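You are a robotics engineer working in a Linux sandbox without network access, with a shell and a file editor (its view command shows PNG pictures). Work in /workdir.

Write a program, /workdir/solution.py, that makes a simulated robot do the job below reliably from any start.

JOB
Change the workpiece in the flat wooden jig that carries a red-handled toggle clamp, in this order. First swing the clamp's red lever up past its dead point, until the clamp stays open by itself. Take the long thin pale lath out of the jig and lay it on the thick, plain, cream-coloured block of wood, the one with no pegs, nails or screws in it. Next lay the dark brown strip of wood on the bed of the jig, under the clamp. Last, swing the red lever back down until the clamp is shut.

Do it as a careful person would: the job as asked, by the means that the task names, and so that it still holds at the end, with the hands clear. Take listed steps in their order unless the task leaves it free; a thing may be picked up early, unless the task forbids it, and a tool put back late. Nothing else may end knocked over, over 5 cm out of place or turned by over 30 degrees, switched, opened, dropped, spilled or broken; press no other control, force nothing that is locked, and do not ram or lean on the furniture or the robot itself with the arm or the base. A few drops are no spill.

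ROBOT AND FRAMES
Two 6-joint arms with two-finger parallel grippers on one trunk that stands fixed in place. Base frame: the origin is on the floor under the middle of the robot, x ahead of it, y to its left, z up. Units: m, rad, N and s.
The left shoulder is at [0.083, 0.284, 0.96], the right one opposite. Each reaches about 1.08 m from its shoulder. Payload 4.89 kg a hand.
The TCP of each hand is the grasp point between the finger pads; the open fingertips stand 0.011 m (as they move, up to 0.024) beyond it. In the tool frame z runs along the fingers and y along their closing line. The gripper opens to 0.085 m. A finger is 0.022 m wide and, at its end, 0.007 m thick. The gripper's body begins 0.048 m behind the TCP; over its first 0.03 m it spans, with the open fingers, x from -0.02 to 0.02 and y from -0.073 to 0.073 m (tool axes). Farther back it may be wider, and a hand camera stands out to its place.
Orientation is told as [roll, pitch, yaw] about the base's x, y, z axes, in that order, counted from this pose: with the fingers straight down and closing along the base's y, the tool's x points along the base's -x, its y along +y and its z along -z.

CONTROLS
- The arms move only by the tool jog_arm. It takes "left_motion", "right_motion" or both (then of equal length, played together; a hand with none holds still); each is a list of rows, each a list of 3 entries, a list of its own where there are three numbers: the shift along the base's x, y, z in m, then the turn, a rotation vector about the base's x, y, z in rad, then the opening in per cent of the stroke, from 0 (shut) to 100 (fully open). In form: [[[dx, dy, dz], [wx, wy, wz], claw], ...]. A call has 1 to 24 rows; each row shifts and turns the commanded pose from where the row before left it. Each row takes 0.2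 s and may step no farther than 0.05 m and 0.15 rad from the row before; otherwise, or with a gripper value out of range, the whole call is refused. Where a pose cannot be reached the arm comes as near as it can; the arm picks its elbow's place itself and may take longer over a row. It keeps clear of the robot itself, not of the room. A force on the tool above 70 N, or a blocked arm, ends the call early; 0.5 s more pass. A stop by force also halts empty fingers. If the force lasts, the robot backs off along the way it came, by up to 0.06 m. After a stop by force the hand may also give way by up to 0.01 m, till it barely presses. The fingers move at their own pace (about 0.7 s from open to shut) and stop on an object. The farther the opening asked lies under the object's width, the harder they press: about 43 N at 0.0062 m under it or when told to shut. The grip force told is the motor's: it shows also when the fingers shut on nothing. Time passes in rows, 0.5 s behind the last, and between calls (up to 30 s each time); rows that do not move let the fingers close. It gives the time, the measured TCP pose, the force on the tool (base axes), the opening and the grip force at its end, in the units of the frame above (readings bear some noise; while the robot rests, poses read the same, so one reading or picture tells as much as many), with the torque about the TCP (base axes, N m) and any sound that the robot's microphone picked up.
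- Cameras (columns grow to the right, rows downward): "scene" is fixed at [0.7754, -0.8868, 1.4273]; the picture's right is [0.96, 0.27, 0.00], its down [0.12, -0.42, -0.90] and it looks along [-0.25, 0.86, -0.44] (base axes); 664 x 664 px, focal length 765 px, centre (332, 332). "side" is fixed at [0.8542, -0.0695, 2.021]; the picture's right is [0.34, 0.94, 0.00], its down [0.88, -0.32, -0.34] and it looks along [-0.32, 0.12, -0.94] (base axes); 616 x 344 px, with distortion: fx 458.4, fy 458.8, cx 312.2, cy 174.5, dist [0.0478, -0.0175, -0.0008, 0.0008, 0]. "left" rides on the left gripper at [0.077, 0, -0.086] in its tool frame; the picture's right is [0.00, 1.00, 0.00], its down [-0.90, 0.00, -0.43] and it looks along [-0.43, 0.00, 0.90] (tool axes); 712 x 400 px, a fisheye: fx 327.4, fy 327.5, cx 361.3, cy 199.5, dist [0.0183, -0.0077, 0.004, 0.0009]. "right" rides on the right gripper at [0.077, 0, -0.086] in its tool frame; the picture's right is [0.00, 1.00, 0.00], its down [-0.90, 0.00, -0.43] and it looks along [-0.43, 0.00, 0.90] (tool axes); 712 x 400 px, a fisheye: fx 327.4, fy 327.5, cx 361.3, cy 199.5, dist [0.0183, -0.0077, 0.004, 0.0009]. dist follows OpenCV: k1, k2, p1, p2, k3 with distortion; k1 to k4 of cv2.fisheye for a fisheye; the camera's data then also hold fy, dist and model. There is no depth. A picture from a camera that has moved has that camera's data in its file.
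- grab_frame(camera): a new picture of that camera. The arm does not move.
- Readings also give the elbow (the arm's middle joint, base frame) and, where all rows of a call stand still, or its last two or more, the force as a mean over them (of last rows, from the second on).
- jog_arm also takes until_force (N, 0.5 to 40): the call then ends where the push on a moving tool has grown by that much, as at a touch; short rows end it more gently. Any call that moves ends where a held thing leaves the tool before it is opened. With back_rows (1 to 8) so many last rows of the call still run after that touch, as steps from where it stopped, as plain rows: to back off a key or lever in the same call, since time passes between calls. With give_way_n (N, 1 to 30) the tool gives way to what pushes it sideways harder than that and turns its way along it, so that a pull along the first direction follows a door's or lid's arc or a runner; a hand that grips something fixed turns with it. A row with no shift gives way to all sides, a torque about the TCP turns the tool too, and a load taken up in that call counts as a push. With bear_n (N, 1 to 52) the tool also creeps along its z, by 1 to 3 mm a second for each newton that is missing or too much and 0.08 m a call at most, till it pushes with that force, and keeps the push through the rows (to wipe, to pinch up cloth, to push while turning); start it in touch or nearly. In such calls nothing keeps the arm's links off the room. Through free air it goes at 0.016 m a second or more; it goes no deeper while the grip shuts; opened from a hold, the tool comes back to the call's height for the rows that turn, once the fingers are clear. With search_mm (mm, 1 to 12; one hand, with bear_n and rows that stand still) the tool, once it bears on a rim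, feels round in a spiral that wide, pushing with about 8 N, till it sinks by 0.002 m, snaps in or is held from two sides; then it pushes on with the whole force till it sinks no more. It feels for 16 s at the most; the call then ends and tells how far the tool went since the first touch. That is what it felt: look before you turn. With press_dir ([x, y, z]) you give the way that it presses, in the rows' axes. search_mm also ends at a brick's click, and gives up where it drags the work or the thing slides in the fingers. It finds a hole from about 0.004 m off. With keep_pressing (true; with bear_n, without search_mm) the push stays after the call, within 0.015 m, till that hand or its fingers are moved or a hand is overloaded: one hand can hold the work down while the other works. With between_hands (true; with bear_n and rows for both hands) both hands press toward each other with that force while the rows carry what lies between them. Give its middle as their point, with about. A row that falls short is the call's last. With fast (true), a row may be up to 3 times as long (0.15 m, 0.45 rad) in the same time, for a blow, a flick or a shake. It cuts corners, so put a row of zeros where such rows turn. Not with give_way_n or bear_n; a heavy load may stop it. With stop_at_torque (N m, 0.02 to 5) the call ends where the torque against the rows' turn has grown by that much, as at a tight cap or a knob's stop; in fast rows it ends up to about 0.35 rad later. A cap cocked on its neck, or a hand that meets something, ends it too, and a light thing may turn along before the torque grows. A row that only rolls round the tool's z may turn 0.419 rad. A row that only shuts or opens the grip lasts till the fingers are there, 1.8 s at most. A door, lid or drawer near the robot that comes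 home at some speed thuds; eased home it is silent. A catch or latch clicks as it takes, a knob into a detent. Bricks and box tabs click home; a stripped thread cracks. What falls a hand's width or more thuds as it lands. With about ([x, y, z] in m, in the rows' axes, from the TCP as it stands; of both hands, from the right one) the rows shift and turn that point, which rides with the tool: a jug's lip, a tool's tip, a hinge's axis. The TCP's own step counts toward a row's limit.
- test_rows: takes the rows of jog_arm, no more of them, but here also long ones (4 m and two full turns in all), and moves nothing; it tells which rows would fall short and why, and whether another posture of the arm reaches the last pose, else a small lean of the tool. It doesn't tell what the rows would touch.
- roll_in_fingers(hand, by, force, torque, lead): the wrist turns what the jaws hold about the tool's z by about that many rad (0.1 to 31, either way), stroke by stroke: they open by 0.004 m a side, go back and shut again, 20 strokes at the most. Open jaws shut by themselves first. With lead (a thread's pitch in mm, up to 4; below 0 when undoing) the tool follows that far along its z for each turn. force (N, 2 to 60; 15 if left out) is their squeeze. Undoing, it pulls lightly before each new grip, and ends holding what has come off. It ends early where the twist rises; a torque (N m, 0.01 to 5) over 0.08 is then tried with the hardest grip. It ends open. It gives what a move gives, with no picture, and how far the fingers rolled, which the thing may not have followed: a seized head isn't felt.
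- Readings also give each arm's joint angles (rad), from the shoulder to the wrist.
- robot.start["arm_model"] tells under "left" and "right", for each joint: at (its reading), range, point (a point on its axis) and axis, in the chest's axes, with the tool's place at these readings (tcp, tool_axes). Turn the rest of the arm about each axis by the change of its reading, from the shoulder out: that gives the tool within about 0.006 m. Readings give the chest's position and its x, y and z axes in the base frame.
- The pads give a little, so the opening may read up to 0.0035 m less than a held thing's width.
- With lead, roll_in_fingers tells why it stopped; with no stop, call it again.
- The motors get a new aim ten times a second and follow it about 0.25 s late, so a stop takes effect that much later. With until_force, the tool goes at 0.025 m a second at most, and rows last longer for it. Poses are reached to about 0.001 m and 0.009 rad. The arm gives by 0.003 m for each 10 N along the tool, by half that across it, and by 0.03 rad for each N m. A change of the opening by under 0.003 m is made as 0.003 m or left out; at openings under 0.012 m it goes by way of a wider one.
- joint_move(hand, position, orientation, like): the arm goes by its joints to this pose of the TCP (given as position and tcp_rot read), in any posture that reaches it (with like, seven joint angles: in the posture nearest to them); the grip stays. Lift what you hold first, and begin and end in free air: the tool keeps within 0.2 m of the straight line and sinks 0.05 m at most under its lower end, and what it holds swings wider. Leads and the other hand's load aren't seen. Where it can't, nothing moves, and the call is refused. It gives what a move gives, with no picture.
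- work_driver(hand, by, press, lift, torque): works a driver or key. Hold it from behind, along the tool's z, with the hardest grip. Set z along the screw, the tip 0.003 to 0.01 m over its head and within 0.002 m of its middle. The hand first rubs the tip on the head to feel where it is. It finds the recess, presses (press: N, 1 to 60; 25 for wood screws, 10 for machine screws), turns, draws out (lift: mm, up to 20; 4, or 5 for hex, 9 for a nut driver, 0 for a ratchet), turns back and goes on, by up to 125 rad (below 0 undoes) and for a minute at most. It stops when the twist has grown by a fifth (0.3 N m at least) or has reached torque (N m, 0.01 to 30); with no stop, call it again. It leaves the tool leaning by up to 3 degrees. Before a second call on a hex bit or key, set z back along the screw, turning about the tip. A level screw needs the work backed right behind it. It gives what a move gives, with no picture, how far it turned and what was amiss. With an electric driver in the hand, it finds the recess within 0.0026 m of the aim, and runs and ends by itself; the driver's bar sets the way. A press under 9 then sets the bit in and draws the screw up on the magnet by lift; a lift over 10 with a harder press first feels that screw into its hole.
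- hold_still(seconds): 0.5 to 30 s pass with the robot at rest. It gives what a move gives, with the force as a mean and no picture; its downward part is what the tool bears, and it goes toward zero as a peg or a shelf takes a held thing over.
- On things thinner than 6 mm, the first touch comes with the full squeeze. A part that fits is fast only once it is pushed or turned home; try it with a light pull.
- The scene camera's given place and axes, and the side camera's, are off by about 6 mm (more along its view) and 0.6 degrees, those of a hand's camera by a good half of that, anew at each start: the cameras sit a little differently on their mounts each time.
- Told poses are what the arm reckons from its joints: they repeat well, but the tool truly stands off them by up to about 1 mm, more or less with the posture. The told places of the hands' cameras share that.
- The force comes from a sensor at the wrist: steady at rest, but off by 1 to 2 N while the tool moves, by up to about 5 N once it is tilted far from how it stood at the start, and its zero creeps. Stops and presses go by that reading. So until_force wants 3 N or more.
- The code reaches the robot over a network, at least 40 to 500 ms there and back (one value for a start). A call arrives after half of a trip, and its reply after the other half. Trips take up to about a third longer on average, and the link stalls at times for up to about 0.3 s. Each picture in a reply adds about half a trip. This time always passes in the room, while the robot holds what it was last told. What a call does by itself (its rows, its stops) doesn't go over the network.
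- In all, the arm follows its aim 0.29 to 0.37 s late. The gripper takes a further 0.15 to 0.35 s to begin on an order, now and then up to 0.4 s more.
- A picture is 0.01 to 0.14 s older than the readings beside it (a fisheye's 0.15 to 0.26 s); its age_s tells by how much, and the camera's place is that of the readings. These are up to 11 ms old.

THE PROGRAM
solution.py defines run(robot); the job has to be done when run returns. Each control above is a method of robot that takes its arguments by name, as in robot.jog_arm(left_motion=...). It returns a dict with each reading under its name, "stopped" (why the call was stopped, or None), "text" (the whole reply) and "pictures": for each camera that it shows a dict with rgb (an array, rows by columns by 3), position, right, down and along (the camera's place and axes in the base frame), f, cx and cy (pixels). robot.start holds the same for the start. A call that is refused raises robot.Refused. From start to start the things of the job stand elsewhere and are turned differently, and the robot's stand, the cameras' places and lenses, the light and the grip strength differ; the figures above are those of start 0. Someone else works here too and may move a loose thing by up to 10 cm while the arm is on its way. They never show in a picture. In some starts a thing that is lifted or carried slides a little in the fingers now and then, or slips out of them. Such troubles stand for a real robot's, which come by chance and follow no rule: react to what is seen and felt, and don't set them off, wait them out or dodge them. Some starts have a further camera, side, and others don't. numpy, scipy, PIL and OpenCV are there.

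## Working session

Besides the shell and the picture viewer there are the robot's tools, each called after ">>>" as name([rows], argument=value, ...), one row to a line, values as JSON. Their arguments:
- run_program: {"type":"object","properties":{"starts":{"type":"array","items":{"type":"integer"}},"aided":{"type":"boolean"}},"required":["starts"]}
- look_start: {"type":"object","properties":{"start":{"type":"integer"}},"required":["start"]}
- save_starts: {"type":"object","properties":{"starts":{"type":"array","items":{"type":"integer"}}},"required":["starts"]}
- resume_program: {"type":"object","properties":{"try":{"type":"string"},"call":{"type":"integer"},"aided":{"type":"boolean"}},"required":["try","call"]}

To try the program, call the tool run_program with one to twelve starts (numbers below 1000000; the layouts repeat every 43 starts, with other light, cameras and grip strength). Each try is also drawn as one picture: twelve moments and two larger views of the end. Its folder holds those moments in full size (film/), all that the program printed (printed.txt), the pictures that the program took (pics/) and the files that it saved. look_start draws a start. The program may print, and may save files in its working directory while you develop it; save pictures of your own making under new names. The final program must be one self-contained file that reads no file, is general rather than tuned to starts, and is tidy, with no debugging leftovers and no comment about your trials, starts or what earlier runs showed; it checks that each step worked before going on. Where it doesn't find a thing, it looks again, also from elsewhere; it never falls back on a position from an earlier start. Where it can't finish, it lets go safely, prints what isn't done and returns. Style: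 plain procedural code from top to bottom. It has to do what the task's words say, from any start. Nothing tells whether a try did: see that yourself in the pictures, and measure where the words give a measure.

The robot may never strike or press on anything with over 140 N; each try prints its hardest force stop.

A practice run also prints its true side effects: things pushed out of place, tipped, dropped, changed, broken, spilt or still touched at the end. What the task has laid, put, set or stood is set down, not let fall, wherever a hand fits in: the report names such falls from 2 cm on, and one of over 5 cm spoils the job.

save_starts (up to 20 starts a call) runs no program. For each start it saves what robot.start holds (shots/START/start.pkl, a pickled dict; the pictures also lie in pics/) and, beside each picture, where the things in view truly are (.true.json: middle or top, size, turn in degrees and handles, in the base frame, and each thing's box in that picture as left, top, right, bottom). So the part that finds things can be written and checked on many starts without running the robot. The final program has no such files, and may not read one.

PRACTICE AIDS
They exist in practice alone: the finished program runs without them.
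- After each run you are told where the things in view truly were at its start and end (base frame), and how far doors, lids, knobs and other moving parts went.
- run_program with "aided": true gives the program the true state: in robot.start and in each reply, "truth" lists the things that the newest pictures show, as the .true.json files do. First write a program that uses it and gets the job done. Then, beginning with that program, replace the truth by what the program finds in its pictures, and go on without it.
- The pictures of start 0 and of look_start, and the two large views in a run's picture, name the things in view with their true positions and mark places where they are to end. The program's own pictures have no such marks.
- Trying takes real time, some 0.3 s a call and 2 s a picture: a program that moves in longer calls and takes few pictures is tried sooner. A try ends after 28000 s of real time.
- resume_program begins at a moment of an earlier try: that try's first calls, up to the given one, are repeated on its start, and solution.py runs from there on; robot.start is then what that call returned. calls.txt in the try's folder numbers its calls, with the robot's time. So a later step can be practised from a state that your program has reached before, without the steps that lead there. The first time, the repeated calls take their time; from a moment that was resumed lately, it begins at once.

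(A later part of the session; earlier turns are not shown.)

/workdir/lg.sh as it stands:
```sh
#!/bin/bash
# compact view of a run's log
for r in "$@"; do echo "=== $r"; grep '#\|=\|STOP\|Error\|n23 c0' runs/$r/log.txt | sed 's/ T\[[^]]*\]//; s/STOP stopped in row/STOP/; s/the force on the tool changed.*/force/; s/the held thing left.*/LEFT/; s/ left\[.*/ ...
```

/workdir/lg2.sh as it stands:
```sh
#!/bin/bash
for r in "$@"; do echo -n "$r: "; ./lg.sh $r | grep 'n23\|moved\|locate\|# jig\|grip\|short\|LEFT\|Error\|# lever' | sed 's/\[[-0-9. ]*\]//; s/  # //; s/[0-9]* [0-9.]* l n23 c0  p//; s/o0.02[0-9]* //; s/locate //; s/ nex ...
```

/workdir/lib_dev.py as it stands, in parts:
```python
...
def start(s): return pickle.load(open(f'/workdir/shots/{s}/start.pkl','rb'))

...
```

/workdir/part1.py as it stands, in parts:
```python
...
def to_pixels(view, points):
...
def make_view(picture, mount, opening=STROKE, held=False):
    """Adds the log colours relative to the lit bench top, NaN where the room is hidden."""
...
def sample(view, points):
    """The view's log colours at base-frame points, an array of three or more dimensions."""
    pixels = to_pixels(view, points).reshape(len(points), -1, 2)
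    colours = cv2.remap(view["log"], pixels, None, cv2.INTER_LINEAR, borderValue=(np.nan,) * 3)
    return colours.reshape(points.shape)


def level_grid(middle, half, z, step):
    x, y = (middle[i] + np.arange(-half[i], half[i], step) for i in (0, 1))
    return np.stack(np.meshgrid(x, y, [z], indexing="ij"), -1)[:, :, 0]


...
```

```bash
cd /workdir && ./lg2.sh 008_start15 008_start16 008_start17 008_start18 008_start19 008_start20 008_start21 008_start22 008_start24 008_start25; ./lg.sh 008_start19 008_start21
```

```text
008_start15: jig 0.568 0.880 0.880;[0.7928, 0.1502, 1.1001] F[-17.9, -1.4, -25.7] g38 ;lever 80.500;lath 0.387/0.196;block 0.443/0;grip right 0 -0.008;?lath 0.697;?block 0.795;lath 0.380/0.225;strip 0.658/0.340;grip left 0 0;?strip 0.603;short 0.000;strip 0.372/0.339;[0.6845, 0.1502, 0.9967] F[19.2, -7.2, 8.9] g38 ;lever -1.000;strip 0.329/0.305;lath 0.377/0.212;
008_start16: jig 0.610 0.881 0.880;[0.7435, 0.1503, 1.1025] F[-9.8, 2.2, -31.7] g40 ;lever 80.000;lath 0.369/0.201;block 0.482/0;grip right 0 -0.007;?lath 0.577;?block 0.766;lath 0.386/0.192;strip 0.653/0.421;grip left 0 0;?strip 0.648;short -0.000;strip 0.393/0;[0.6311, 0.1503, 0.9929] F[16.2, 1.4, 5.0] g40 ;lever -1.000;strip 0.328/0.303;lath 0.399/0.211;
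008_start17: jig 0.620 0.880 0.880;[0.7419, 0.0995, 1.0998] F[-19.4, -7.8, -19.2] g36 ;lever 80.000;lath 0.382/0.228;block 0.379/0.180;grip right 0 -0.007;?lath 0.548;?block 0.577;lath 0.347/0.180;strip 0.659/0.247;grip left 0 0;?strip 0.502;short 0.000;strip 0.360/0.347;[0.6328, 0.1, 0.9935] F[18.7, -13.8, 4.0] g36 ;lever -1.000;strip 0.345/0.323;lath 0.362/0.184;
008_start18: jig 0.614 0.880 0.881;[0.7924, 0.1995, 1.0992] F[-23.1, 8.1, -26.7] g36 ;lever 80.000;lath 0.375/0.251;block 0.411/0;grip right 0 -0.009;?lath 0.615;?block 0.786;lath 0.406/0.210;strip 0.633/0.394;grip left 0 0;?strip 0.520;short 0.001;strip 0.366/0;[0.6837, 0.1994, 0.9951] F[14.1, 7.0, 8.6] g36 ;lever -1.000;strip 0.328/0;lath 0.400/0.208;
008_start19: jig 0.601 0.880 0.880;[0.793, 0.199, 1.1017] F[-8.1, 0.8, -28.2] g34 ;lever 79.000;lath 0.295/0.194;block 0.170/0;block 0.319/0;grip right 0 -0.008;?lath 0.527;?block 0.651;lath 0.295/0.172;strip 0.515/0.280;grip left 0 0;?strip 0.507;short 0.006;strip 0.303/0.188;[0.6799, 0.1994, 0.9915] F[10.8, 1.9, 0.7] g34 ;lever -1.500;strip 0.268/0.237;strip 0.219/0.022;strip 0.314/0.310;[0.753, 0.1987, 1.0981] F[0.8, 0.0, -0.8] o0.0000 g24 STOP 18 : LEFT;lever 65.500;[0.8081, 0.1989, 1.1086] F[-31.3, 8.8, 0.1] g34 ;lever 79.500;lath 0.298/0.148;strip 0.303/0;[0.6798, 0.1988, 0.992] F[14.0, 1.6, 0.1] g34 ;lever -0.500;strip 0.272/0.036;lath 0.295/0.187;
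008_start20: jig 0.591 0.880 0.879;[0.7937, 0.1998, 1.103] F[-8.7, -0.1, -24.2] g27 ;lever 79.500;lath 0.355/0.246;block 0.487/0;grip right 0 -0.007;?lath 0.719;?block 0.803;lath 0.427/0.232;strip 0.698/0.416;grip left 0 0;?strip 0.623;short -0.001;strip 0.404/0.369;[0.6801, 0.2002, 0.9911] F[13.0, -4.4, 0.8] g27 ;lever -0.500;strip 0.346/0;lath 0.436/0.225;
008_start21: jig 0.621 0.880 0.880;[0.7426, 0.0992, 1.1017] F[-9.4, -5.9, -15.2] g38 ;lever 80.500;lath 0.419/0.253;block 0.453/0.169;grip right 0 -0.008;?lath 0.590;?block 0.819;lath 0.374/0.202;strip 0.659/0.276;grip left 0 0;?strip 0.290;strip 0.637/0.309;grip left 0 0;?strip 0.707;short -0.001;strip 0.401/0.379;[0.6316, 0.0996, 0.9948] F[20.0, -14.0, 8.9] g38 ;lever -0.500;strip 0.355/0.335;lath 0.390/0.212;
008_start22: jig 0.557 0.880 0.881;[0.7947, 0.1001, 1.1033] F[-9.6, -8.1, -11.5] g30 ;lever 79.000;lath 0.427/0;block 0.466/0;grip right 0 -0.008;?lath 0.657;?block 0.819;lath 0.395/0.212;strip 0.672/0.282;grip left 0 0;?strip 0.642;short 0.000;strip 0.398/0.376;[0.6804, 0.1, 0.9912] F[10.6, -13.0, 2.8] g30 ;lever -1.000;strip 0.340/0.324;lath 0.399/0.219;
008_start24: jig 0.602 0.880 0.880;[0.7426, 0.1503, 1.102] F[-9.3, -1.6, -25.3] g41 ;lever 79.500;lath 0.375/0;block 0.490/0;grip right 0 -0.008;?lath 0.697;?block 0.842;lath 0.394/0.215;strip 0.661/0.421;grip left 0 0;?strip 0.637;short 0.005;strip 0.385/0;[0.6305, 0.1503, 0.9921] F[17.0, 2.4, 2.0] g41 ;lever -0.500;strip 0.340/0;lath 0.405/0.216;
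008_start25: jig 0.540 0.881 0.880;[0.8436, 0.0494, 1.1021] F[-12.7, -5.3, -21.2] g32 ;lever 79.500;lath 0.383/0.224;block 0.457/0;grip right 0 -0.007;?lath 0.664;?block 0.803;lath 0.367/0.207;strip 0.621/0.360;grip left 0 0;?strip 0.748;short 0.005;79 187.3 l n23 c0 u4 p[0.7356, -0.0227, 0.9288] F[-0.2, 0.4, 2.6] o0.0317 g32 STOP 10 : force;short 0.005;strip 0.415/0;[0.7314, 0.0497, 0.9942] F[13.0, -9.8, 4.8] g32 ;lever -1.000;strip 0.346/0;lath 0.371/0.200;
=== 008_start19
  = lever ([0.714, 0.2, 0.97], -0.0)
  = pine lath ([0.74, 0.14, 0.908], -90.0, 0)
  = maple rail ([0.573, -0.22, 0.897], -89.0, 0)
  = walnut offcut ([0.599, 0.163, 0.891], 86.0, 0)
  # rough jig [0.8270 0.1987 0.8799 -0.0020] 0.598
  # jig [0.8271 0.1986 0.8799 -0.0024] 0.601 0.880 0.880
  # found [0.5725 -0.2206 0.9149 1.5836] 0.387 [0.5984 0.1615 0.9019 1.4988] 0.544
32 81.5 l n23 c0  p[0.793, 0.199, 1.1017] F[-8.1, 0.8, -28.2] o0.0221 g34  
  = lever ([0.822, 0.2, 1.071], 80.0)
  # lever 79.000
  # locate lath [0.7385 0.1388 0.9179 1.5584] 0.295 next 0.194
  # locate block [0.5731 -0.2212 0.9149 1.5961] 0.170 next 0
  # locate block [0.5729 -0.2217 0.9149 1.5982] 0.319 next 0
  # grip right 0 -0.008
  # moved? lath 0.527
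  = pine lath ([0.669, -0.081, 0.942], -90.0, 1)
  # moved? block 0.651
60 144.7 r n24 c0 u4 p[0.5735, -0.2303, 0.9403] F[0.3, -0.3, 0.8] o0.0401 g33 STOP 12 : force
  = pine lath ([0.573, -0.221, 0.925], -88.0, 0)
  # locate lath [0.5734 -0.2226 0.9349 1.6199] 0.295 next 0.172
  # locate strip [0.5982 0.1616 0.9019 1.5113] 0.515 next 0.280
  # grip left 0 0
  # moved? strip 0.507
81 190.4 l n20 c0 u4 p[0.6844, 0.1264, 0.9292] F[-0.2, 0.6, 1.8] o0.0316 g33 STOP 7 : force
  # short 0.006
83 195.8 l n18 c0 u4 p[0.7436, 0.1269, 0.929] F[-0.7, 0.2, 1.3] o0.0316 g34 STOP 5 : force
  = walnut offcut ([0.744, 0.131, 0.909], 90.0, 0)
  # locate strip [0.7428 0.1279 0.9199 1.5690] 0.303 next 0.188
95 222.8 l n23 c0  p[0.6799, 0.1994, 0.9915] F[10.8, 1.9, 0.7] o0.0221 g34  
  = lever ([0.714, 0.2, 0.97], -0.0)
  # lever -1.500
  # locate strip [0.7424 0.1285 0.9199 1.5790] 0.268 next 0.237
  # locate strip [0.7434 0.1294 0.9199 1.5615] 0.219 next 0.022
  # locate strip [0.7503 0.1213 0.9016 1.5815 0.0325] 0.314 next 0.310
116 272.5 l n23 c0  p[0.753, 0.1987, 1.0981] F[0.8, 0.0, -0.8] o0.0000 g24 STOP 18 : LEFT
  = lever ([0.794, 0.2, 1.066], 66.0)
  # lever 65.500
125 296.1 l n23 c0  p[0.8081, 0.1989, 1.1086] F[-31.3, 8.8, 0.1] o0.0221 g34  
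  = lever ([0.822, 0.2, 1.071], 80.0)
  # lever 79.500
  # locate lath [0.5734 -0.2221 0.9349 1.6116] 0.298 next 0.148
  # locate strip [0.7415 0.1284 0.9199 1.5567] 0.303 next 0
144 343.5 l n23 c0  p[0.6798, 0.1988, 0.992] F[14.0, 1.6, 0.1] o0.0221 g34  
  = lever ([0.714, 0.2, 0.97], 0.0)
  # lever -0.500
  # locate strip [0.7422 0.1283 0.9199 1.5740] 0.272 next 0.036
  # locate lath [0.5726 -0.2223 0.9349 1.6083] 0.295 next 0.187
=== 008_start21
  = lever ([0.664, 0.1, 0.97], -0.0)
  = pine lath ([0.69, 0.04, 0.908], -90.0, 0)
  = maple rail ([0.523, -0.32, 0.897], -89.0, 0)
  = walnut offcut ([0.566, 0.187, 0.891], -90.0, 0)
  # rough jig [0.7767 0.1017 0.8798 0.0040] 0.616
  # jig [0.7768 0.1015 0.8798 0.0020] 0.621 0.880 0.880
  # found [0.5231 -0.3194 0.9148 1.5899] 0.523 [0.5652 0.1878 0.9018 1.5690] 0.623
32 83.3 l n23 c0  p[0.7426, 0.0992, 1.1017] F[-9.4, -5.9, -15.2] o0.0220 g38  
  = lever ([0.772, 0.1, 1.071], 80.0)
  # lever 80.500
  # locate lath [0.6891 0.0408 0.9178 1.5617] 0.419 next 0.253
  # locate block [0.5231 -0.3200 0.9148 1.5940] 0.453 next 0.169
  # grip right 0 -0.008
  # moved? lath 0.590
  = pine lath ([0.62, -0.18, 0.939], -90.0, 0)
  # moved? block 0.819
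56 140.6 r n24 c0 u4 p[0.5238, -0.3271, 0.942] F[0.2, 0.3, 0.9] o0.0400 g37 STOP 11 : force
  = pine lath ([0.523, -0.32, 0.925], -89.0, 0)
  # locate lath [0.5232 -0.3198 0.9348 1.5983] 0.374 next 0.202
  # locate strip [0.5656 0.1878 0.9018 1.5640] 0.659 next 0.276
  # grip left 0 0
  = walnut offcut ([0.538, 0.272, 0.891], -90.0, 0)
  # moved? strip 0.290
  # locate strip [0.5375 0.2717 0.9018 1.5690] 0.637 next 0.309
  # grip left 0 0
  # moved? strip 0.707
88 211.3 l n20 c0 u4 p[0.635, 0.029, 0.9225] F[-0.1, -0.3, 1.4] o0.0316 g38 STOP 11 : force
  # short -0.001
90 216.9 l n15 c0 u4 p[0.6933, 0.0297, 0.9226] F[0.2, 0.2, -0.1] o0.0316 g37 STOP 6 : force
  = walnut offcut ([0.694, 0.03, 0.909], -90.0, 0)
  # locate strip [0.6926 0.0308 0.9198 1.5667] 0.401 next 0.379
102 245.3 l n23 c0  p[0.6316, 0.0996, 0.9948] F[20.0, -14.0, 8.9] o0.0220 g38  
  = lever ([0.664, 0.1, 0.97], -0.0)
  # lever -0.500
  # locate strip [0.6932 0.0308 0.9198 1.5717] 0.355 next 0.335
  # locate lath [0.5238 -0.3198 0.9348 1.6000] 0.390 next 0.212
```

```bash
cd /workdir && cat t6.py; ls runs/008_start19/pics | head -80; cat ds.py; cat lib_dev.py | head -20
```

```text
from lib_dev import *
import sys
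P=pics(sys.argv[1])
sel=[int(a) for a in sys.argv[2].split(',')]
print([ (i,p['name']) for i,p in enumerate(P)])
sheet([P[i]['rgb'] for i in sel],2)
000_left.json
000_left.png
000_right.json
000_right.png
000_scene.json
000_scene.png
000_side.json
000_side.png
003_left.json
003_left.png
006_left.json
006_left.png
008_left.json
008_left.png
011_left.json
011_left.png
013_left.json
013_left.png
017_right.json
017_right.png
020_right.json
020_right.png
022_right.json
022_right.png
025_right.json
025_right.png
027_right.json
027_right.png
031_left.json
031_left.png
034_left.json
034_left.png
047_left.json
047_left.png
049_left.json
049_left.png
052_left.json
052_left.png
056_right.json
056_right.png
059_right.json
059_right.png
061_right.json
061_right.png
064_right.json
064_right.png
069_right.json
069_right.png
075_right.json
075_right.png
084_right.json
084_right.png
086_right.json
086_right.png
090_left.json
090_left.png
092_left.json
092_left.png
097_left.json
097_left.png
111_left.json
111_left.png
114_left.json
114_left.png
124_left.json
124_left.png
127_left.json
127_left.png
129_left.json
129_left.png
131_left.json
131_left.png
133_left.json
133_left.png
136_left.json
136_left.png
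138_left.json
138_left.png
148_left.json
148_left.png
"""dataset: pictures of a run with truth and hand state"""
import re, ast
from lib_dev import *
NAMES={'pine lath':'lath','maple rail':'block','walnut offcut':'strip'}
H={'lath':0.02,'block':0.035,'strip':0.022}
def arr(s): return np.array([float(x) for x in s.split()])
def load(run):
    L=open(f'/workdir/runs/{run}/log.txt').read().split('\n')
    P=pics(run); k=-1; state={}; op={'left':0.085,'right':0.085}; held={'left':False,'right':False}
    info={}
    for l in L:
        m=re.match(r'\d+ [\d.]+ ([lr]) n\d+ c(\d+) .* o([\d.]+) g',l)
        if m:
            h='left' if m[1]=='l' else 'right'; op[h]=float(m[3]); held[h]=m[2]=='0'; continue
        if 'grab_frame' in l:
            k+=1; h='left' if 'left' in l else 'right'
            P[k].update(hand=h,opening=op[h],held=held[h],truth=dict(state),notes=[]); continue
        m=re.match(r'  = (.*?) (\(.*\))',l)
        if m and m[1] in NAMES:
            c,yaw,tilt,_=ast.literal_eval(m[2]); n=NAMES[m[1]]
            state[n]=np.array([c[0],c[1],c[2]+H[n]/2,np.radians(yaw or 0),0]); state[n+'_tilt']=tilt
            P[k]['truth']=dict(state); continue
        if l.startswith('  # jig'):
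            g=re.findall(r'\[([^\]]*)\]',l); info['jig']=arr(g[0]); info['mount']={'left':arr(g[1]),'right':arr(g[2])}
        if l.startswith('  #') and k>=0: P[k]['notes'].append(l[4:])
    return P,info
import json,glob,pickle,numpy as np
def truth(s):
    T={}
    for f in glob.glob(f'/workdir/shots/{s}/pics/*.true.json'):
        for t in json.load(open(f))['things']:
            T.setdefault(t['name'],t)
    return T
def start(s): return pickle.load(open(f'/workdir/shots/{s}/start.pkl','rb'))

import cv2
def project(cam,P):
    P=np.atleast_2d(np.asarray(P,float))-np.asarray(cam['position'])
    x=P@np.asarray(cam['right']); y=P@np.asarray(cam['down']); z=P@np.asarray(cam['along'])
    fy=cam.get('fy',cam['f'])
    if cam.get('model')=='fisheye':
        r=np.hypot(x,y); th=np.arctan2(r,z); k=cam['dist']
        td=th*(1+k[0]*th**2+k[1]*th**4+k[2]*th**6+k[3]*th**8)
        s=td/np.maximum(r,1e-9); a,b=x*s,y*s
    else:
        a,b=x/z,y/z
```

```bash
cd /workdir && python3 t6.py 008_start19 13,14,15,16,28,29,30,31 | tail -c 600
```

```text
049_left'), (14, '052_left'), (15, '056_right'), (16, '059_right'), (17, '061_right'), (18, '064_right'), (19, '069_right'), (20, '075_right'), (21, '084_right'), (22, '086_right'), (23, '090_left'), (24, '092_left'), (25, '097_left'), (26, '111_left'), (27, '114_left'), (28, '124_left'), (29, '127_left'), (30, '129_left'), (31, '131_left'), (32, '133_left'), (33, '136_left'), (34, '138_left'), (35, '148_left'), (36, '159_left'), (37, '162_right'), (38, '164_right'), (39, '168_left'), (40, '170_left'), (41, '180_left'), (42, '182_left'), (43, '184_left'), (44, '188_right'), (45, '190_right')]
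```

View /workdir/pics/m.png

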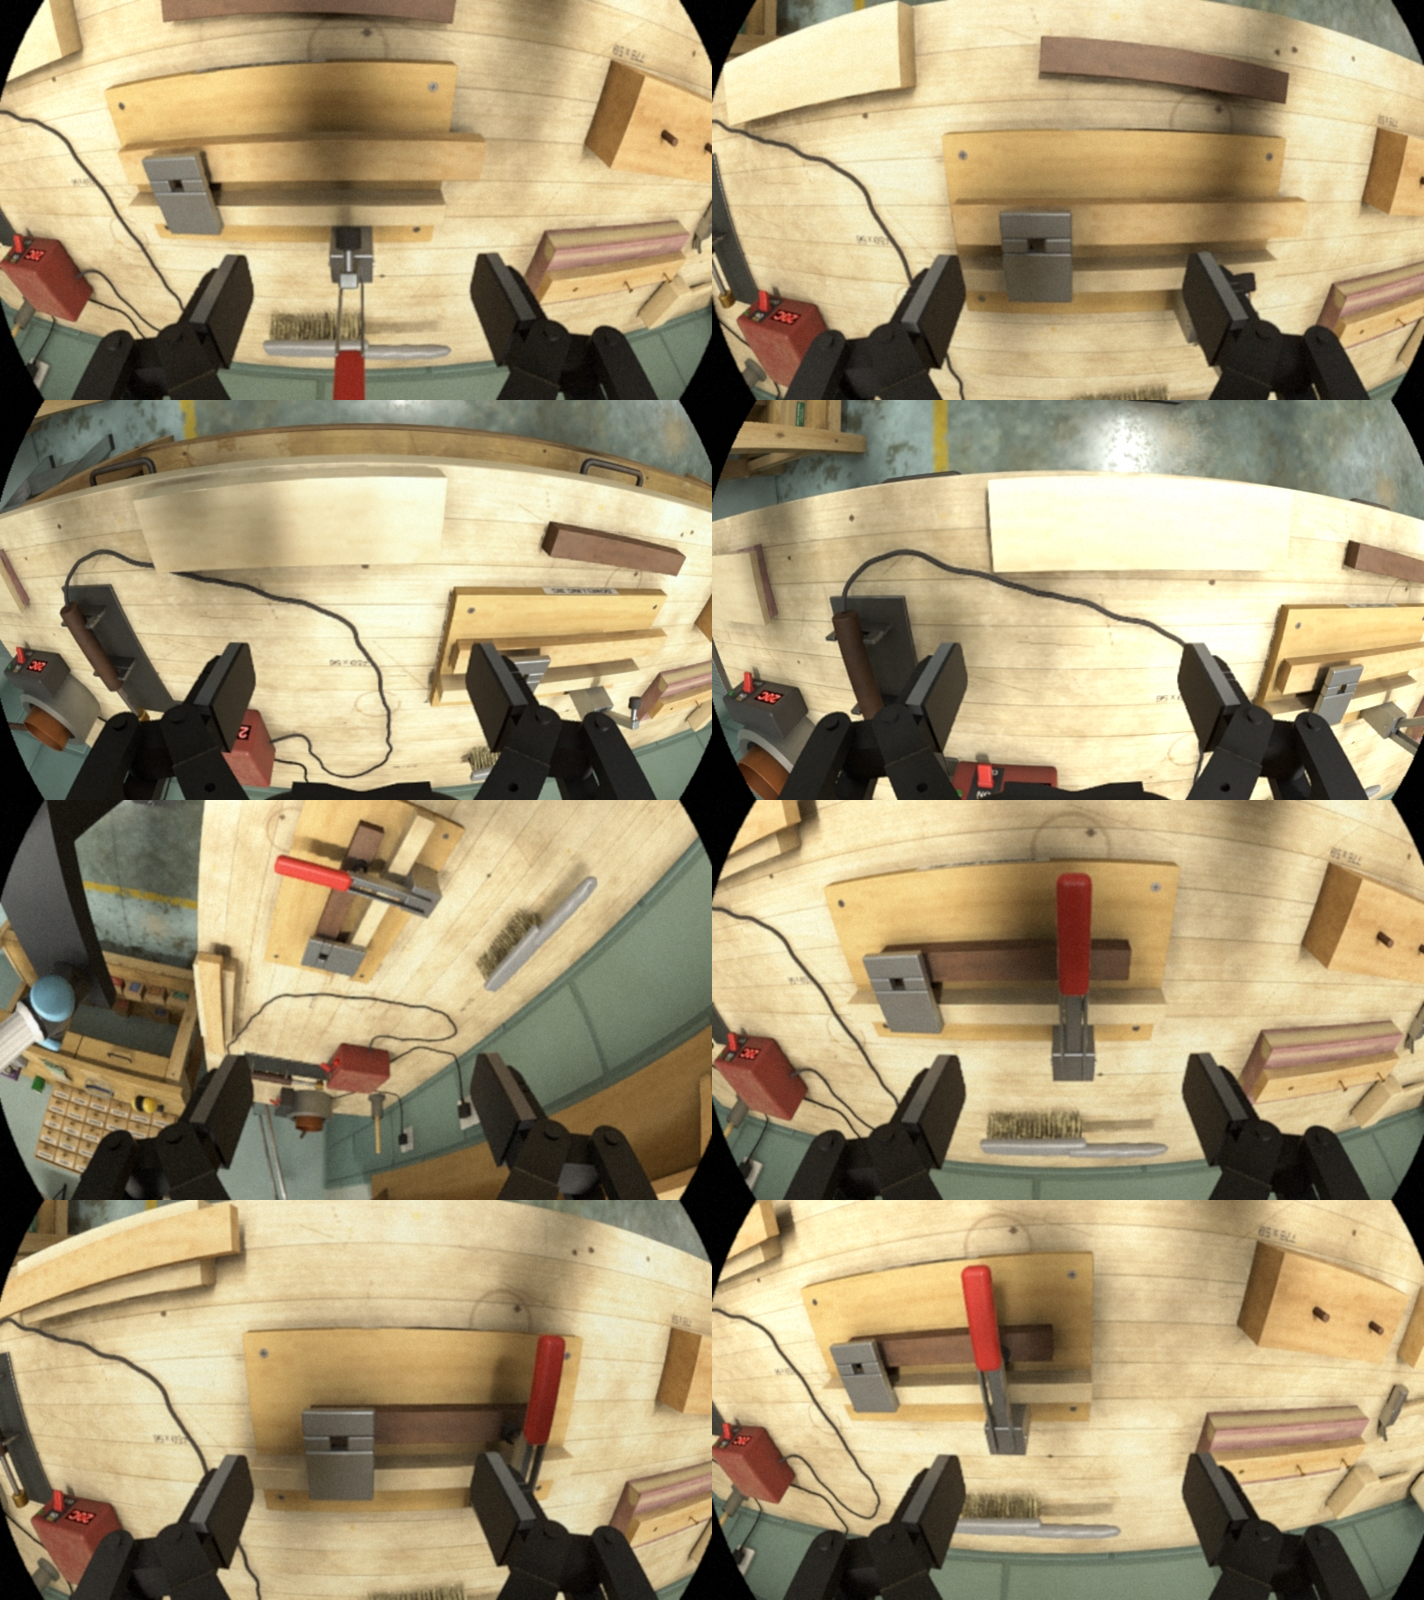

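>>> save_starts(starts=[43,44,45,46,47,48,49,50,51,52,53,54,55,56,57,58,59,60,61,62])

```text
shots/43: start.pkl, pics/000_scene.true.json, pics/000_right.true.json, pics/000_left.true.json, pics/000_side.true.json
shots/44: start.pkl, pics/000_scene.true.json, pics/000_right.true.json, pics/000_left.true.json, pics/000_side.true.json
shots/45: start.pkl, pics/000_scene.true.json, pics/000_right.true.json, pics/000_left.true.json, pics/000_side.true.json
shots/46: start.pkl, pics/000_scene.true.json, pics/000_right.true.json, pics/000_left.true.json, pics/000_side.true.json
shots/47: start.pkl, pics/000_scene.true.json, pics/000_right.true.json, pics/000_left.true.json, pics/000_side.true.json
shots/48: start.pkl, pics/000_scene.true.json, pics/000_right.true.json, pics/000_left.true.json, pics/000_side.true.json
shots/49: start.pkl, pics/000_scene.true.json, pics/000_right.true.json, pics/000_left.true.json, pics/000_side.true.json
shots/50: start.pkl, pics/000_scene.true.json, pics/000_right.true.json, pics/000_left.true.json, pics/000_side.true.json
shots/51: start.pkl, pics/000_scene.true.json, pics/000_right.true.json, pics/000_left.true.json, pics/000_side.true.json
shots/52: start.pkl, pics/000_scene.true.json, pics/000_right.true.json, pics/000_left.true.json, pics/000_side.true.json
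shots/53: start.pkl, pics/000_scene.true.json, pics/000_right.true.json, pics/000_left.true.json, pics/000_side.true.json
shots/54: start.pkl, pics/000_scene.true.json, pics/000_right.true.json, pics/000_left.true.json, pics/000_side.true.json
shots/55: start.pkl, pics/000_scene.true.json, pics/000_right.true.json, pics/000_left.true.json, pics/000_side.true.json
shots/56: start.pkl, pics/000_scene.true.json, pics/000_right.true.json, pics/000_left.true.json, pics/000_side.true.json
shots/57: start.pkl, pics/000_scene.true.json, pics/000_right.true.json, pics/000_left.true.json, pics/000_side.true.json
shots/58: start.pkl, pics/000_scene.true.json, pics/000_right.true.json, pics/000_left.true.json, pics/000_side.true.json
shots/59: start.pkl, pics/000_scene.true.json, pics/000_right.true.json, pics/000_left.true.json, pics/000_side.true.json
shots/60: start.pkl, pics/000_scene.true.json, pics/000_right.true.json, pics/000_left.true.json, pics/000_side.true.json
shots/61: start.pkl, pics/000_scene.true.json, pics/000_right.true.json, pics/000_left.true.json, pics/000_side.true.json
shots/62: start.pkl, pics/000_scene.true.json, pics/000_right.true.json, pics/000_left.true.json, pics/000_side.true.json
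```

>>> save_starts(starts=[63,64,65,66,67,68,69,70,71,72,73,74,86,87,88,89,90,91,92,93])

```text
shots/63: start.pkl, pics/000_scene.true.json, pics/000_right.true.json, pics/000_left.true.json, pics/000_side.true.json
shots/64: start.pkl, pics/000_scene.true.json, pics/000_right.true.json, pics/000_left.true.json, pics/000_side.true.json
shots/65: start.pkl, pics/000_scene.true.json, pics/000_right.true.json, pics/000_left.true.json, pics/000_side.true.json
shots/66: start.pkl, pics/000_scene.true.json, pics/000_right.true.json, pics/000_left.true.json, pics/000_side.true.json
shots/67: start.pkl, pics/000_scene.true.json, pics/000_right.true.json, pics/000_left.true.json, pics/000_side.true.json
shots/68: start.pkl, pics/000_scene.true.json, pics/000_right.true.json, pics/000_left.true.json, pics/000_side.true.json
shots/69: start.pkl, pics/000_scene.true.json, pics/000_right.true.json, pics/000_left.true.json, pics/000_side.true.json
shots/70: start.pkl, pics/000_scene.true.json, pics/000_right.true.json, pics/000_left.true.json, pics/000_side.true.json
shots/71: start.pkl, pics/000_scene.true.json, pics/000_right.true.json, pics/000_left.true.json, pics/000_side.true.json
shots/72: start.pkl, pics/000_scene.true.json, pics/000_right.true.json, pics/000_left.true.json, pics/000_side.true.json
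shots/73: start.pkl, pics/000_scene.true.json, pics/000_right.true.json, pics/000_left.true.json, pics/000_side.true.json
shots/74: start.pkl, pics/000_scene.true.json, pics/000_right.true.json, pics/000_left.true.json, pics/000_side.true.json
shots/86: start.pkl, pics/000_scene.true.json, pics/000_right.true.json, pics/000_left.true.json, pics/000_side.true.json
shots/87: start.pkl, pics/000_scene.true.json, pics/000_right.true.json, pics/000_left.true.json, pics/000_side.true.json
shots/88: start.pkl, pics/000_scene.true.json, pics/000_right.true.json, pics/000_left.true.json, pics/000_side.true.json
shots/89: start.pkl, pics/000_scene.true.json, pics/000_right.true.json, pics/000_left.true.json, pics/000_side.true.json
shots/90: start.pkl, pics/000_scene.true.json, pics/000_right.true.json, pics/000_left.true.json, pics/000_side.true.json
shots/91: start.pkl, pics/000_scene.true.json, pics/000_right.true.json, pics/000_left.true.json, pics/000_side.true.json
shots/92: start.pkl, pics/000_scene.true.json, pics/000_right.true.json, pics/000_left.true.json, pics/000_side.true.json
shots/93: start.pkl, pics/000_scene.true.json, pics/000_right.true.json, pics/000_left.true.json, pics/000_side.true.json
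```

>>> save_starts(starts=[94,95,96,97,98,99,100,101,102,103,104,105,106,107,108,109,110,111,112,113])

```text
shots/94: start.pkl, pics/000_scene.true.json, pics/000_right.true.json, pics/000_left.true.json, pics/000_side.true.json
shots/95: start.pkl, pics/000_scene.true.json, pics/000_right.true.json, pics/000_left.true.json, pics/000_side.true.json
shots/96: start.pkl, pics/000_scene.true.json, pics/000_right.true.json, pics/000_left.true.json, pics/000_side.true.json
shots/97: start.pkl, pics/000_scene.true.json, pics/000_right.true.json, pics/000_left.true.json, pics/000_side.true.json
shots/98: start.pkl, pics/000_scene.true.json, pics/000_right.true.json, pics/000_left.true.json, pics/000_side.true.json
shots/99: start.pkl, pics/000_scene.true.json, pics/000_right.true.json, pics/000_left.true.json, pics/000_side.true.json
shots/100: start.pkl, pics/000_scene.true.json, pics/000_right.true.json, pics/000_left.true.json, pics/000_side.true.json
shots/101: start.pkl, pics/000_scene.true.json, pics/000_right.true.json, pics/000_left.true.json, pics/000_side.true.json
shots/102: start.pkl, pics/000_scene.true.json, pics/000_right.true.json, pics/000_left.true.json, pics/000_side.true.json
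shots/103: start.pkl, pics/000_scene.true.json, pics/000_right.true.json, pics/000_left.true.json, pics/000_side.true.json
shots/104: start.pkl, pics/000_scene.true.json, pics/000_right.true.json, pics/000_left.true.json, pics/000_side.true.json
shots/105: start.pkl, pics/000_scene.true.json, pics/000_right.true.json, pics/000_left.true.json, pics/000_side.true.json
shots/106: start.pkl, pics/000_scene.true.json, pics/000_right.true.json, pics/000_left.true.json, pics/000_side.true.json
shots/107: start.pkl, pics/000_scene.true.json, pics/000_right.true.json, pics/000_left.true.json, pics/000_side.true.json
shots/108: start.pkl, pics/000_scene.true.json, pics/000_right.true.json, pics/000_left.true.json, pics/000_side.true.json
shots/109: start.pkl, pics/000_scene.true.json, pics/000_right.true.json, pics/000_left.true.json, pics/000_side.true.json
shots/110: start.pkl, pics/000_scene.true.json, pics/000_right.true.json, pics/000_left.true.json, pics/000_side.true.json
shots/111: start.pkl, pics/000_scene.true.json, pics/000_right.true.json, pics/000_left.true.json, pics/000_side.true.json
shots/112: start.pkl, pics/000_scene.true.json, pics/000_right.true.json, pics/000_left.true.json, pics/000_side.true.json
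shots/113: start.pkl, pics/000_scene.true.json, pics/000_right.true.json, pics/000_left.true.json, pics/000_side.true.json
```

```bash
cd /workdir && cat > t15.py <<'E'
from lib_dev import *
import part1 as p, os
rows=[]
for s in sorted(int(d) for d in os.listdir('shots')):
    st=start(s)
    for h in ('left','right'):
        pic=st['pictures'][h]; rgb=pic['rgb'].astype(np.float32)
        v=p.make_view(pic,np.zeros(6))
        g=p.level_grid((0.62,0.0),(0.12,0.5),0.88,0.003)
        px=p.to_pixels(v,g); ok=np.isfinite(p.sample(v,g)).all(-1)
        c=cv2.remap(rgb,px,None,cv2.INTER_LINEAR)[ok]
        c=c[c.sum(1)>=np.percentile(c.sum(1),55)]
        m=np.median(c,0)
        gr=rgb.mean(-1); lap=np.abs(gr-cv2.GaussianBlur(gr,(0,0),1))[120:280,200:500]
        lap2=np.abs(cv2.GaussianBlur(gr,(0,0),1)-cv2.GaussianBlur(gr,(0,0),3))[120:280,200:500]
        rows.append((s,h,*m,np.median(lap),np.percentile(lap,98)/np.percentile(lap2,98)))
def show(t,key,n=8):
    r=sorted(rows,key=key)
    print(t); 
    for x in r[:n]+r[-n:]: print('  %d %s rgb %.0f %.0f %.0f grain %.2f sharp %.2f'%x)
show('bright',lambda x:sum(x[2:5]))
show('r/b',lambda x:x[2]/x[4],4)
show('grain',lambda x:x[5],4)
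show('sharp',lambda x:x[6],4)
print([x for x in rows if x[0] in (19,12)])
E
python3 t15.py
```

```text
bright
  54 left rgb 158 134 99 grain 1.46 sharp 0.51
  4 left rgb 145 138 111 grain 0.99 sharp 0.64
  7 left rgb 159 141 106 grain 0.81 sharp 0.38
  70 left rgb 164 147 115 grain 1.13 sharp 0.44
  91 left rgb 164 149 118 grain 1.04 sharp 0.42
  53 left rgb 165 150 119 grain 0.86 sharp 0.38
  54 right rgb 174 151 114 grain 1.43 sharp 0.55
  107 right rgb 175 158 120 grain 0.98 sharp 0.40
  110 right rgb 247 231 197 grain 1.24 sharp 0.55
  94 left rgb 252 234 192 grain 2.03 sharp 0.65
  3 right rgb 254 239 196 grain 1.29 sharp 0.39
  19 right rgb 251 241 199 grain 1.23 sharp 0.45
  88 right rgb 255 254 197 grain 1.42 sharp 0.58
  5 right rgb 255 253 212 grain 1.10 sharp 0.66
  28 right rgb 254 254 228 grain 1.20 sharp 0.61
  108 right rgb 255 255 238 grain 0.92 sharp 0.52
r/b
  108 right rgb 255 255 238 grain 0.92 sharp 0.52
  56 right rgb 208 218 191 grain 0.97 sharp 0.38
  91 right rgb 181 190 165 grain 1.06 sharp 0.54
  28 right rgb 254 254 228 grain 1.20 sharp 0.61
  49 right rgb 230 197 140 grain 1.39 sharp 0.53
  89 right rgb 233 187 133 grain 1.30 sharp 0.48
  29 right rgb 254 199 137 grain 0.95 sharp 0.53
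  48 right rgb 230 170 120 grain 0.97 sharp 0.41
grain
  58 right rgb 226 205 169 grain 0.72 sharp 0.33
  71 right rgb 177 161 128 grain 0.73 sharp 0.37
  47 right rgb 176 179 157 grain 0.73 sharp 0.39
  97 right rgb 172 159 123 grain 0.75 sharp 0.42
  65 left rgb 214 198 152 grain 1.86 sharp 0.75
  92 left rgb 219 200 161 grain 1.86 sharp 0.70
  58 left rgb 218 205 171 grain 1.99 sharp 0.62
  94 left rgb 252 234 192 grain 2.03 sharp 0.65
sharp
  96 left rgb 217 192 151 grain 0.80 sharp 0.33
  58 right rgb 226 205 169 grain 0.72 sharp 0.33
  31 left rgb 185 165 129 grain 0.83 sharp 0.35
  106 right rgb 200 186 154 grain 0.82 sharp 0.35
  55 left rgb 186 161 122 grain 1.37 sharp 0.71
  95 left rgb 182 162 120 grain 1.35 sharp 0.71
  65 left rgb 214 198 152 grain 1.86 sharp 0.75
  6 left rgb 190 173 139 grain 1.60 sharp 0.77
[(12, 'left', np.float32(186.29102), np.float32(161.83154), np.float32(122.625), np.float32(1.1001625), np.float32(0.5502768)), (12, 'right', np.float32(193.46875), np.float32(162.74219), np.float32(122.875), np.float32(1.1901207), np.float32(0.5166666)), (19, 'left', np.float32(225.67969), np.float32(207.82031), np.float32(161.88281), np.float32(1.5374069), np.float32(0.39116544)), (19, 'right', np.float32(250.71875), np.float32(241.28125), np.float32(198.625), np.float32(1.2324982), np.float32(0.4489771))]
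```

```bash
cd /workdir && sed -n '/^2[7-9] /p;/^3[0-4] /p;/^9[0-7] /p;/^11[0-9] /p' runs/008_start19/log.txt | cut -c1-330
```

```text
27 grab_frame {'camera': 'left'}
28 70.4 l n9 c56  p[0.5781, 0.1991, 1.0901] r[-0.002, -0.695, -0.002] F[1.6, 0.6, -0.9] T[-0.11, 0.08, -0.11] o0.0483 g0  
29 71.9 l n3 c56  p[0.6447, 0.1988, 1.0086] r[0.003, -0.702, -0.007] F[1.9, 0.6, -0.8] T[-0.12, 0.15, -0.1] o0.0483 g0  
30 74.5 l n9 c56 {'until_force': 10} p[0.674, 0.1988, 0.9748] r[0.003, -0.702, -0.005] F[1.9, 0.7, -0.5] T[-0.12, 0.15, -0.09] o0.0483 g0  
31 76.1 l n1 c0  p[0.674, 0.199, 0.975] r[-0.009, -0.7, 0.002] F[2.0, 0.4, -0.5] T[-0.01, 0.15, -0.04] o0.0221 g34  
32 81.5 l n23 c0  p[0.793, 0.199, 1.1017] r[0.003, -0.663, -0.005] F[-8.1, 0.8, -28.2] T[-0.16, 0.7, -0.03] o0.0221 g34  
33 84.1 l n1 c56  p[0.7959, 0.199, 1.1102] r[0.0, -0.698, -0.003] F[1.9, 0.5, -0.8] T[-0.09, 0.12, -0.11] o0.0490 g0  
34 86.1 l n6 c56  p[0.7, 0.1997, 1.2252] r[0.0, -0.698, -0.003] F[2.1, 0.6, -0.9] T[-0.1, 0.13, -0.1] o0.0490 g0  
90 grab_frame {'camera': 'left'}
91 211.7 l n9 c56  p[0.7135, 0.1996, 1.2252] r[0.004, -0.698, -0.005] F[1.8, 0.6, -1.0] T[-0.11, 0.08, -0.12] o0.0479 g0  
92 213.1 l n3 c56  p[0.7813, 0.1988, 1.1438] r[0.004, -0.697, -0.006] F[1.8, 0.9, -0.4] T[-0.14, 0.16, -0.12] o0.0479 g0  
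93 215.7 l n9 c56 {'until_force': 10} p[0.8103, 0.1985, 1.1091] r[-0.007, -0.701, 0.002] F[1.9, 0.8, -0.5] T[-0.13, 0.13, -0.11] o0.0479 g0  
94 217.3 l n1 c0  p[0.8102, 0.1988, 1.1093] r[0.005, -0.703, 0.002] F[0.6, 2.9, -0.8] T[-0.11, -0.11, -0.21] o0.0221 g34  
95 222.8 l n23 c0  p[0.6799, 0.1994, 0.9915] r[0.0, -0.714, -0.002] F[10.8, 1.9, 0.7] T[-0.03, -0.28, -0.03] o0.0221 g34  
96 224.6 l n1 c56  p[0.6799, 0.1994, 0.9915] r[0.0, -0.714, -0.002] F[1.9, 0.4, -0.1] T[-0.07, 0.18, -0.09] o0.0490 g0  
97 226.8 l n7 c56  p[0.579, 0.199, 1.1036] r[-0.002, -0.698, 0.0] F[1.7, 0.9, -1.0] T[-0.13, 0.06, -0.15] o0.0490 g0  
110 255.1 l n15 c100  p[0.6834, -0.0148, 1.2019] r[0.0, 0.037, 0.0] F[0.1, 0.4, 1.2] T[-0.04, 0.0, 0.0] o0.0853 g0  ['left hand out of reach, approached as far as the arm can: row 11 (row 11: joint 3 at its end (1 is at the shoulder); short by 0.029 m and 0.017 rad)']
111 grab_frame {'camera': 'left'}
112 262.7 l n9 c56  p[0.5772, 0.1993, 1.0857] r[0.002, -0.7, -0.005] F[1.9, 0.7, -0.6] T[-0.12, 0.12, -0.14] o0.0483 g0  
113 264.1 l n3 c56  p[0.6448, 0.1989, 1.005] r[0.002, -0.7, -0.005] F[1.5, 0.7, -1.0] T[-0.14, 0.06, -0.13] o0.0483 g0  
114 266.8 l n9 c56 {'until_force': 10} p[0.6728, 0.1988, 0.9708] r[0.002, -0.7, -0.005] F[1.1, 0.1, -0.4] T[-0.05, 0.07, -0.06] o0.0483 g0  
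115 268.3 l n1 c0  p[0.6731, 0.1992, 0.9707] r[0.002, -0.7, -0.003] F[1.8, 1.9, -0.9] T[-0.3, 0.05, -0.36] o0.0221 g34  
116 272.5 l n23 c0  p[0.753, 0.1987, 1.0981] r[-0.007, -0.698, 0.002] F[0.8, 0.0, -0.8] T[-0.11, 0.13, -0.13] o0.0000 g24 STOP stopped in row 18 (left hand): the held thing left the tool; the commanded pose is now the measured one ['stopped in row 18 (left hand): the held thing left the tool; the commanded pose is now the measur
117 274.2 l n1 c56  p[0.7531, 0.1987, 1.0983] r[-0.005, -0.7, 0.002] F[1.2, 0.8, -0.6] T[-0.13, 0.06, -0.14] o0.0483 g0  
118 276.3 l n6 c56  p[0.6566, 0.1987, 1.2124] r[0.004, -0.7, 0.003] F[2.2, 0.9, -1.4] T[-0.14, 0.09, -0.14] o0.0483 g0  
119 279.8 l n13 c100  p[0.7065, 0.3011, 1.2487] r[0.0, -0.496, -1.201] F[-0.5, 0.0, 1.4] T[0.06, -0.01, 0.0] o0.0853 g0  
```

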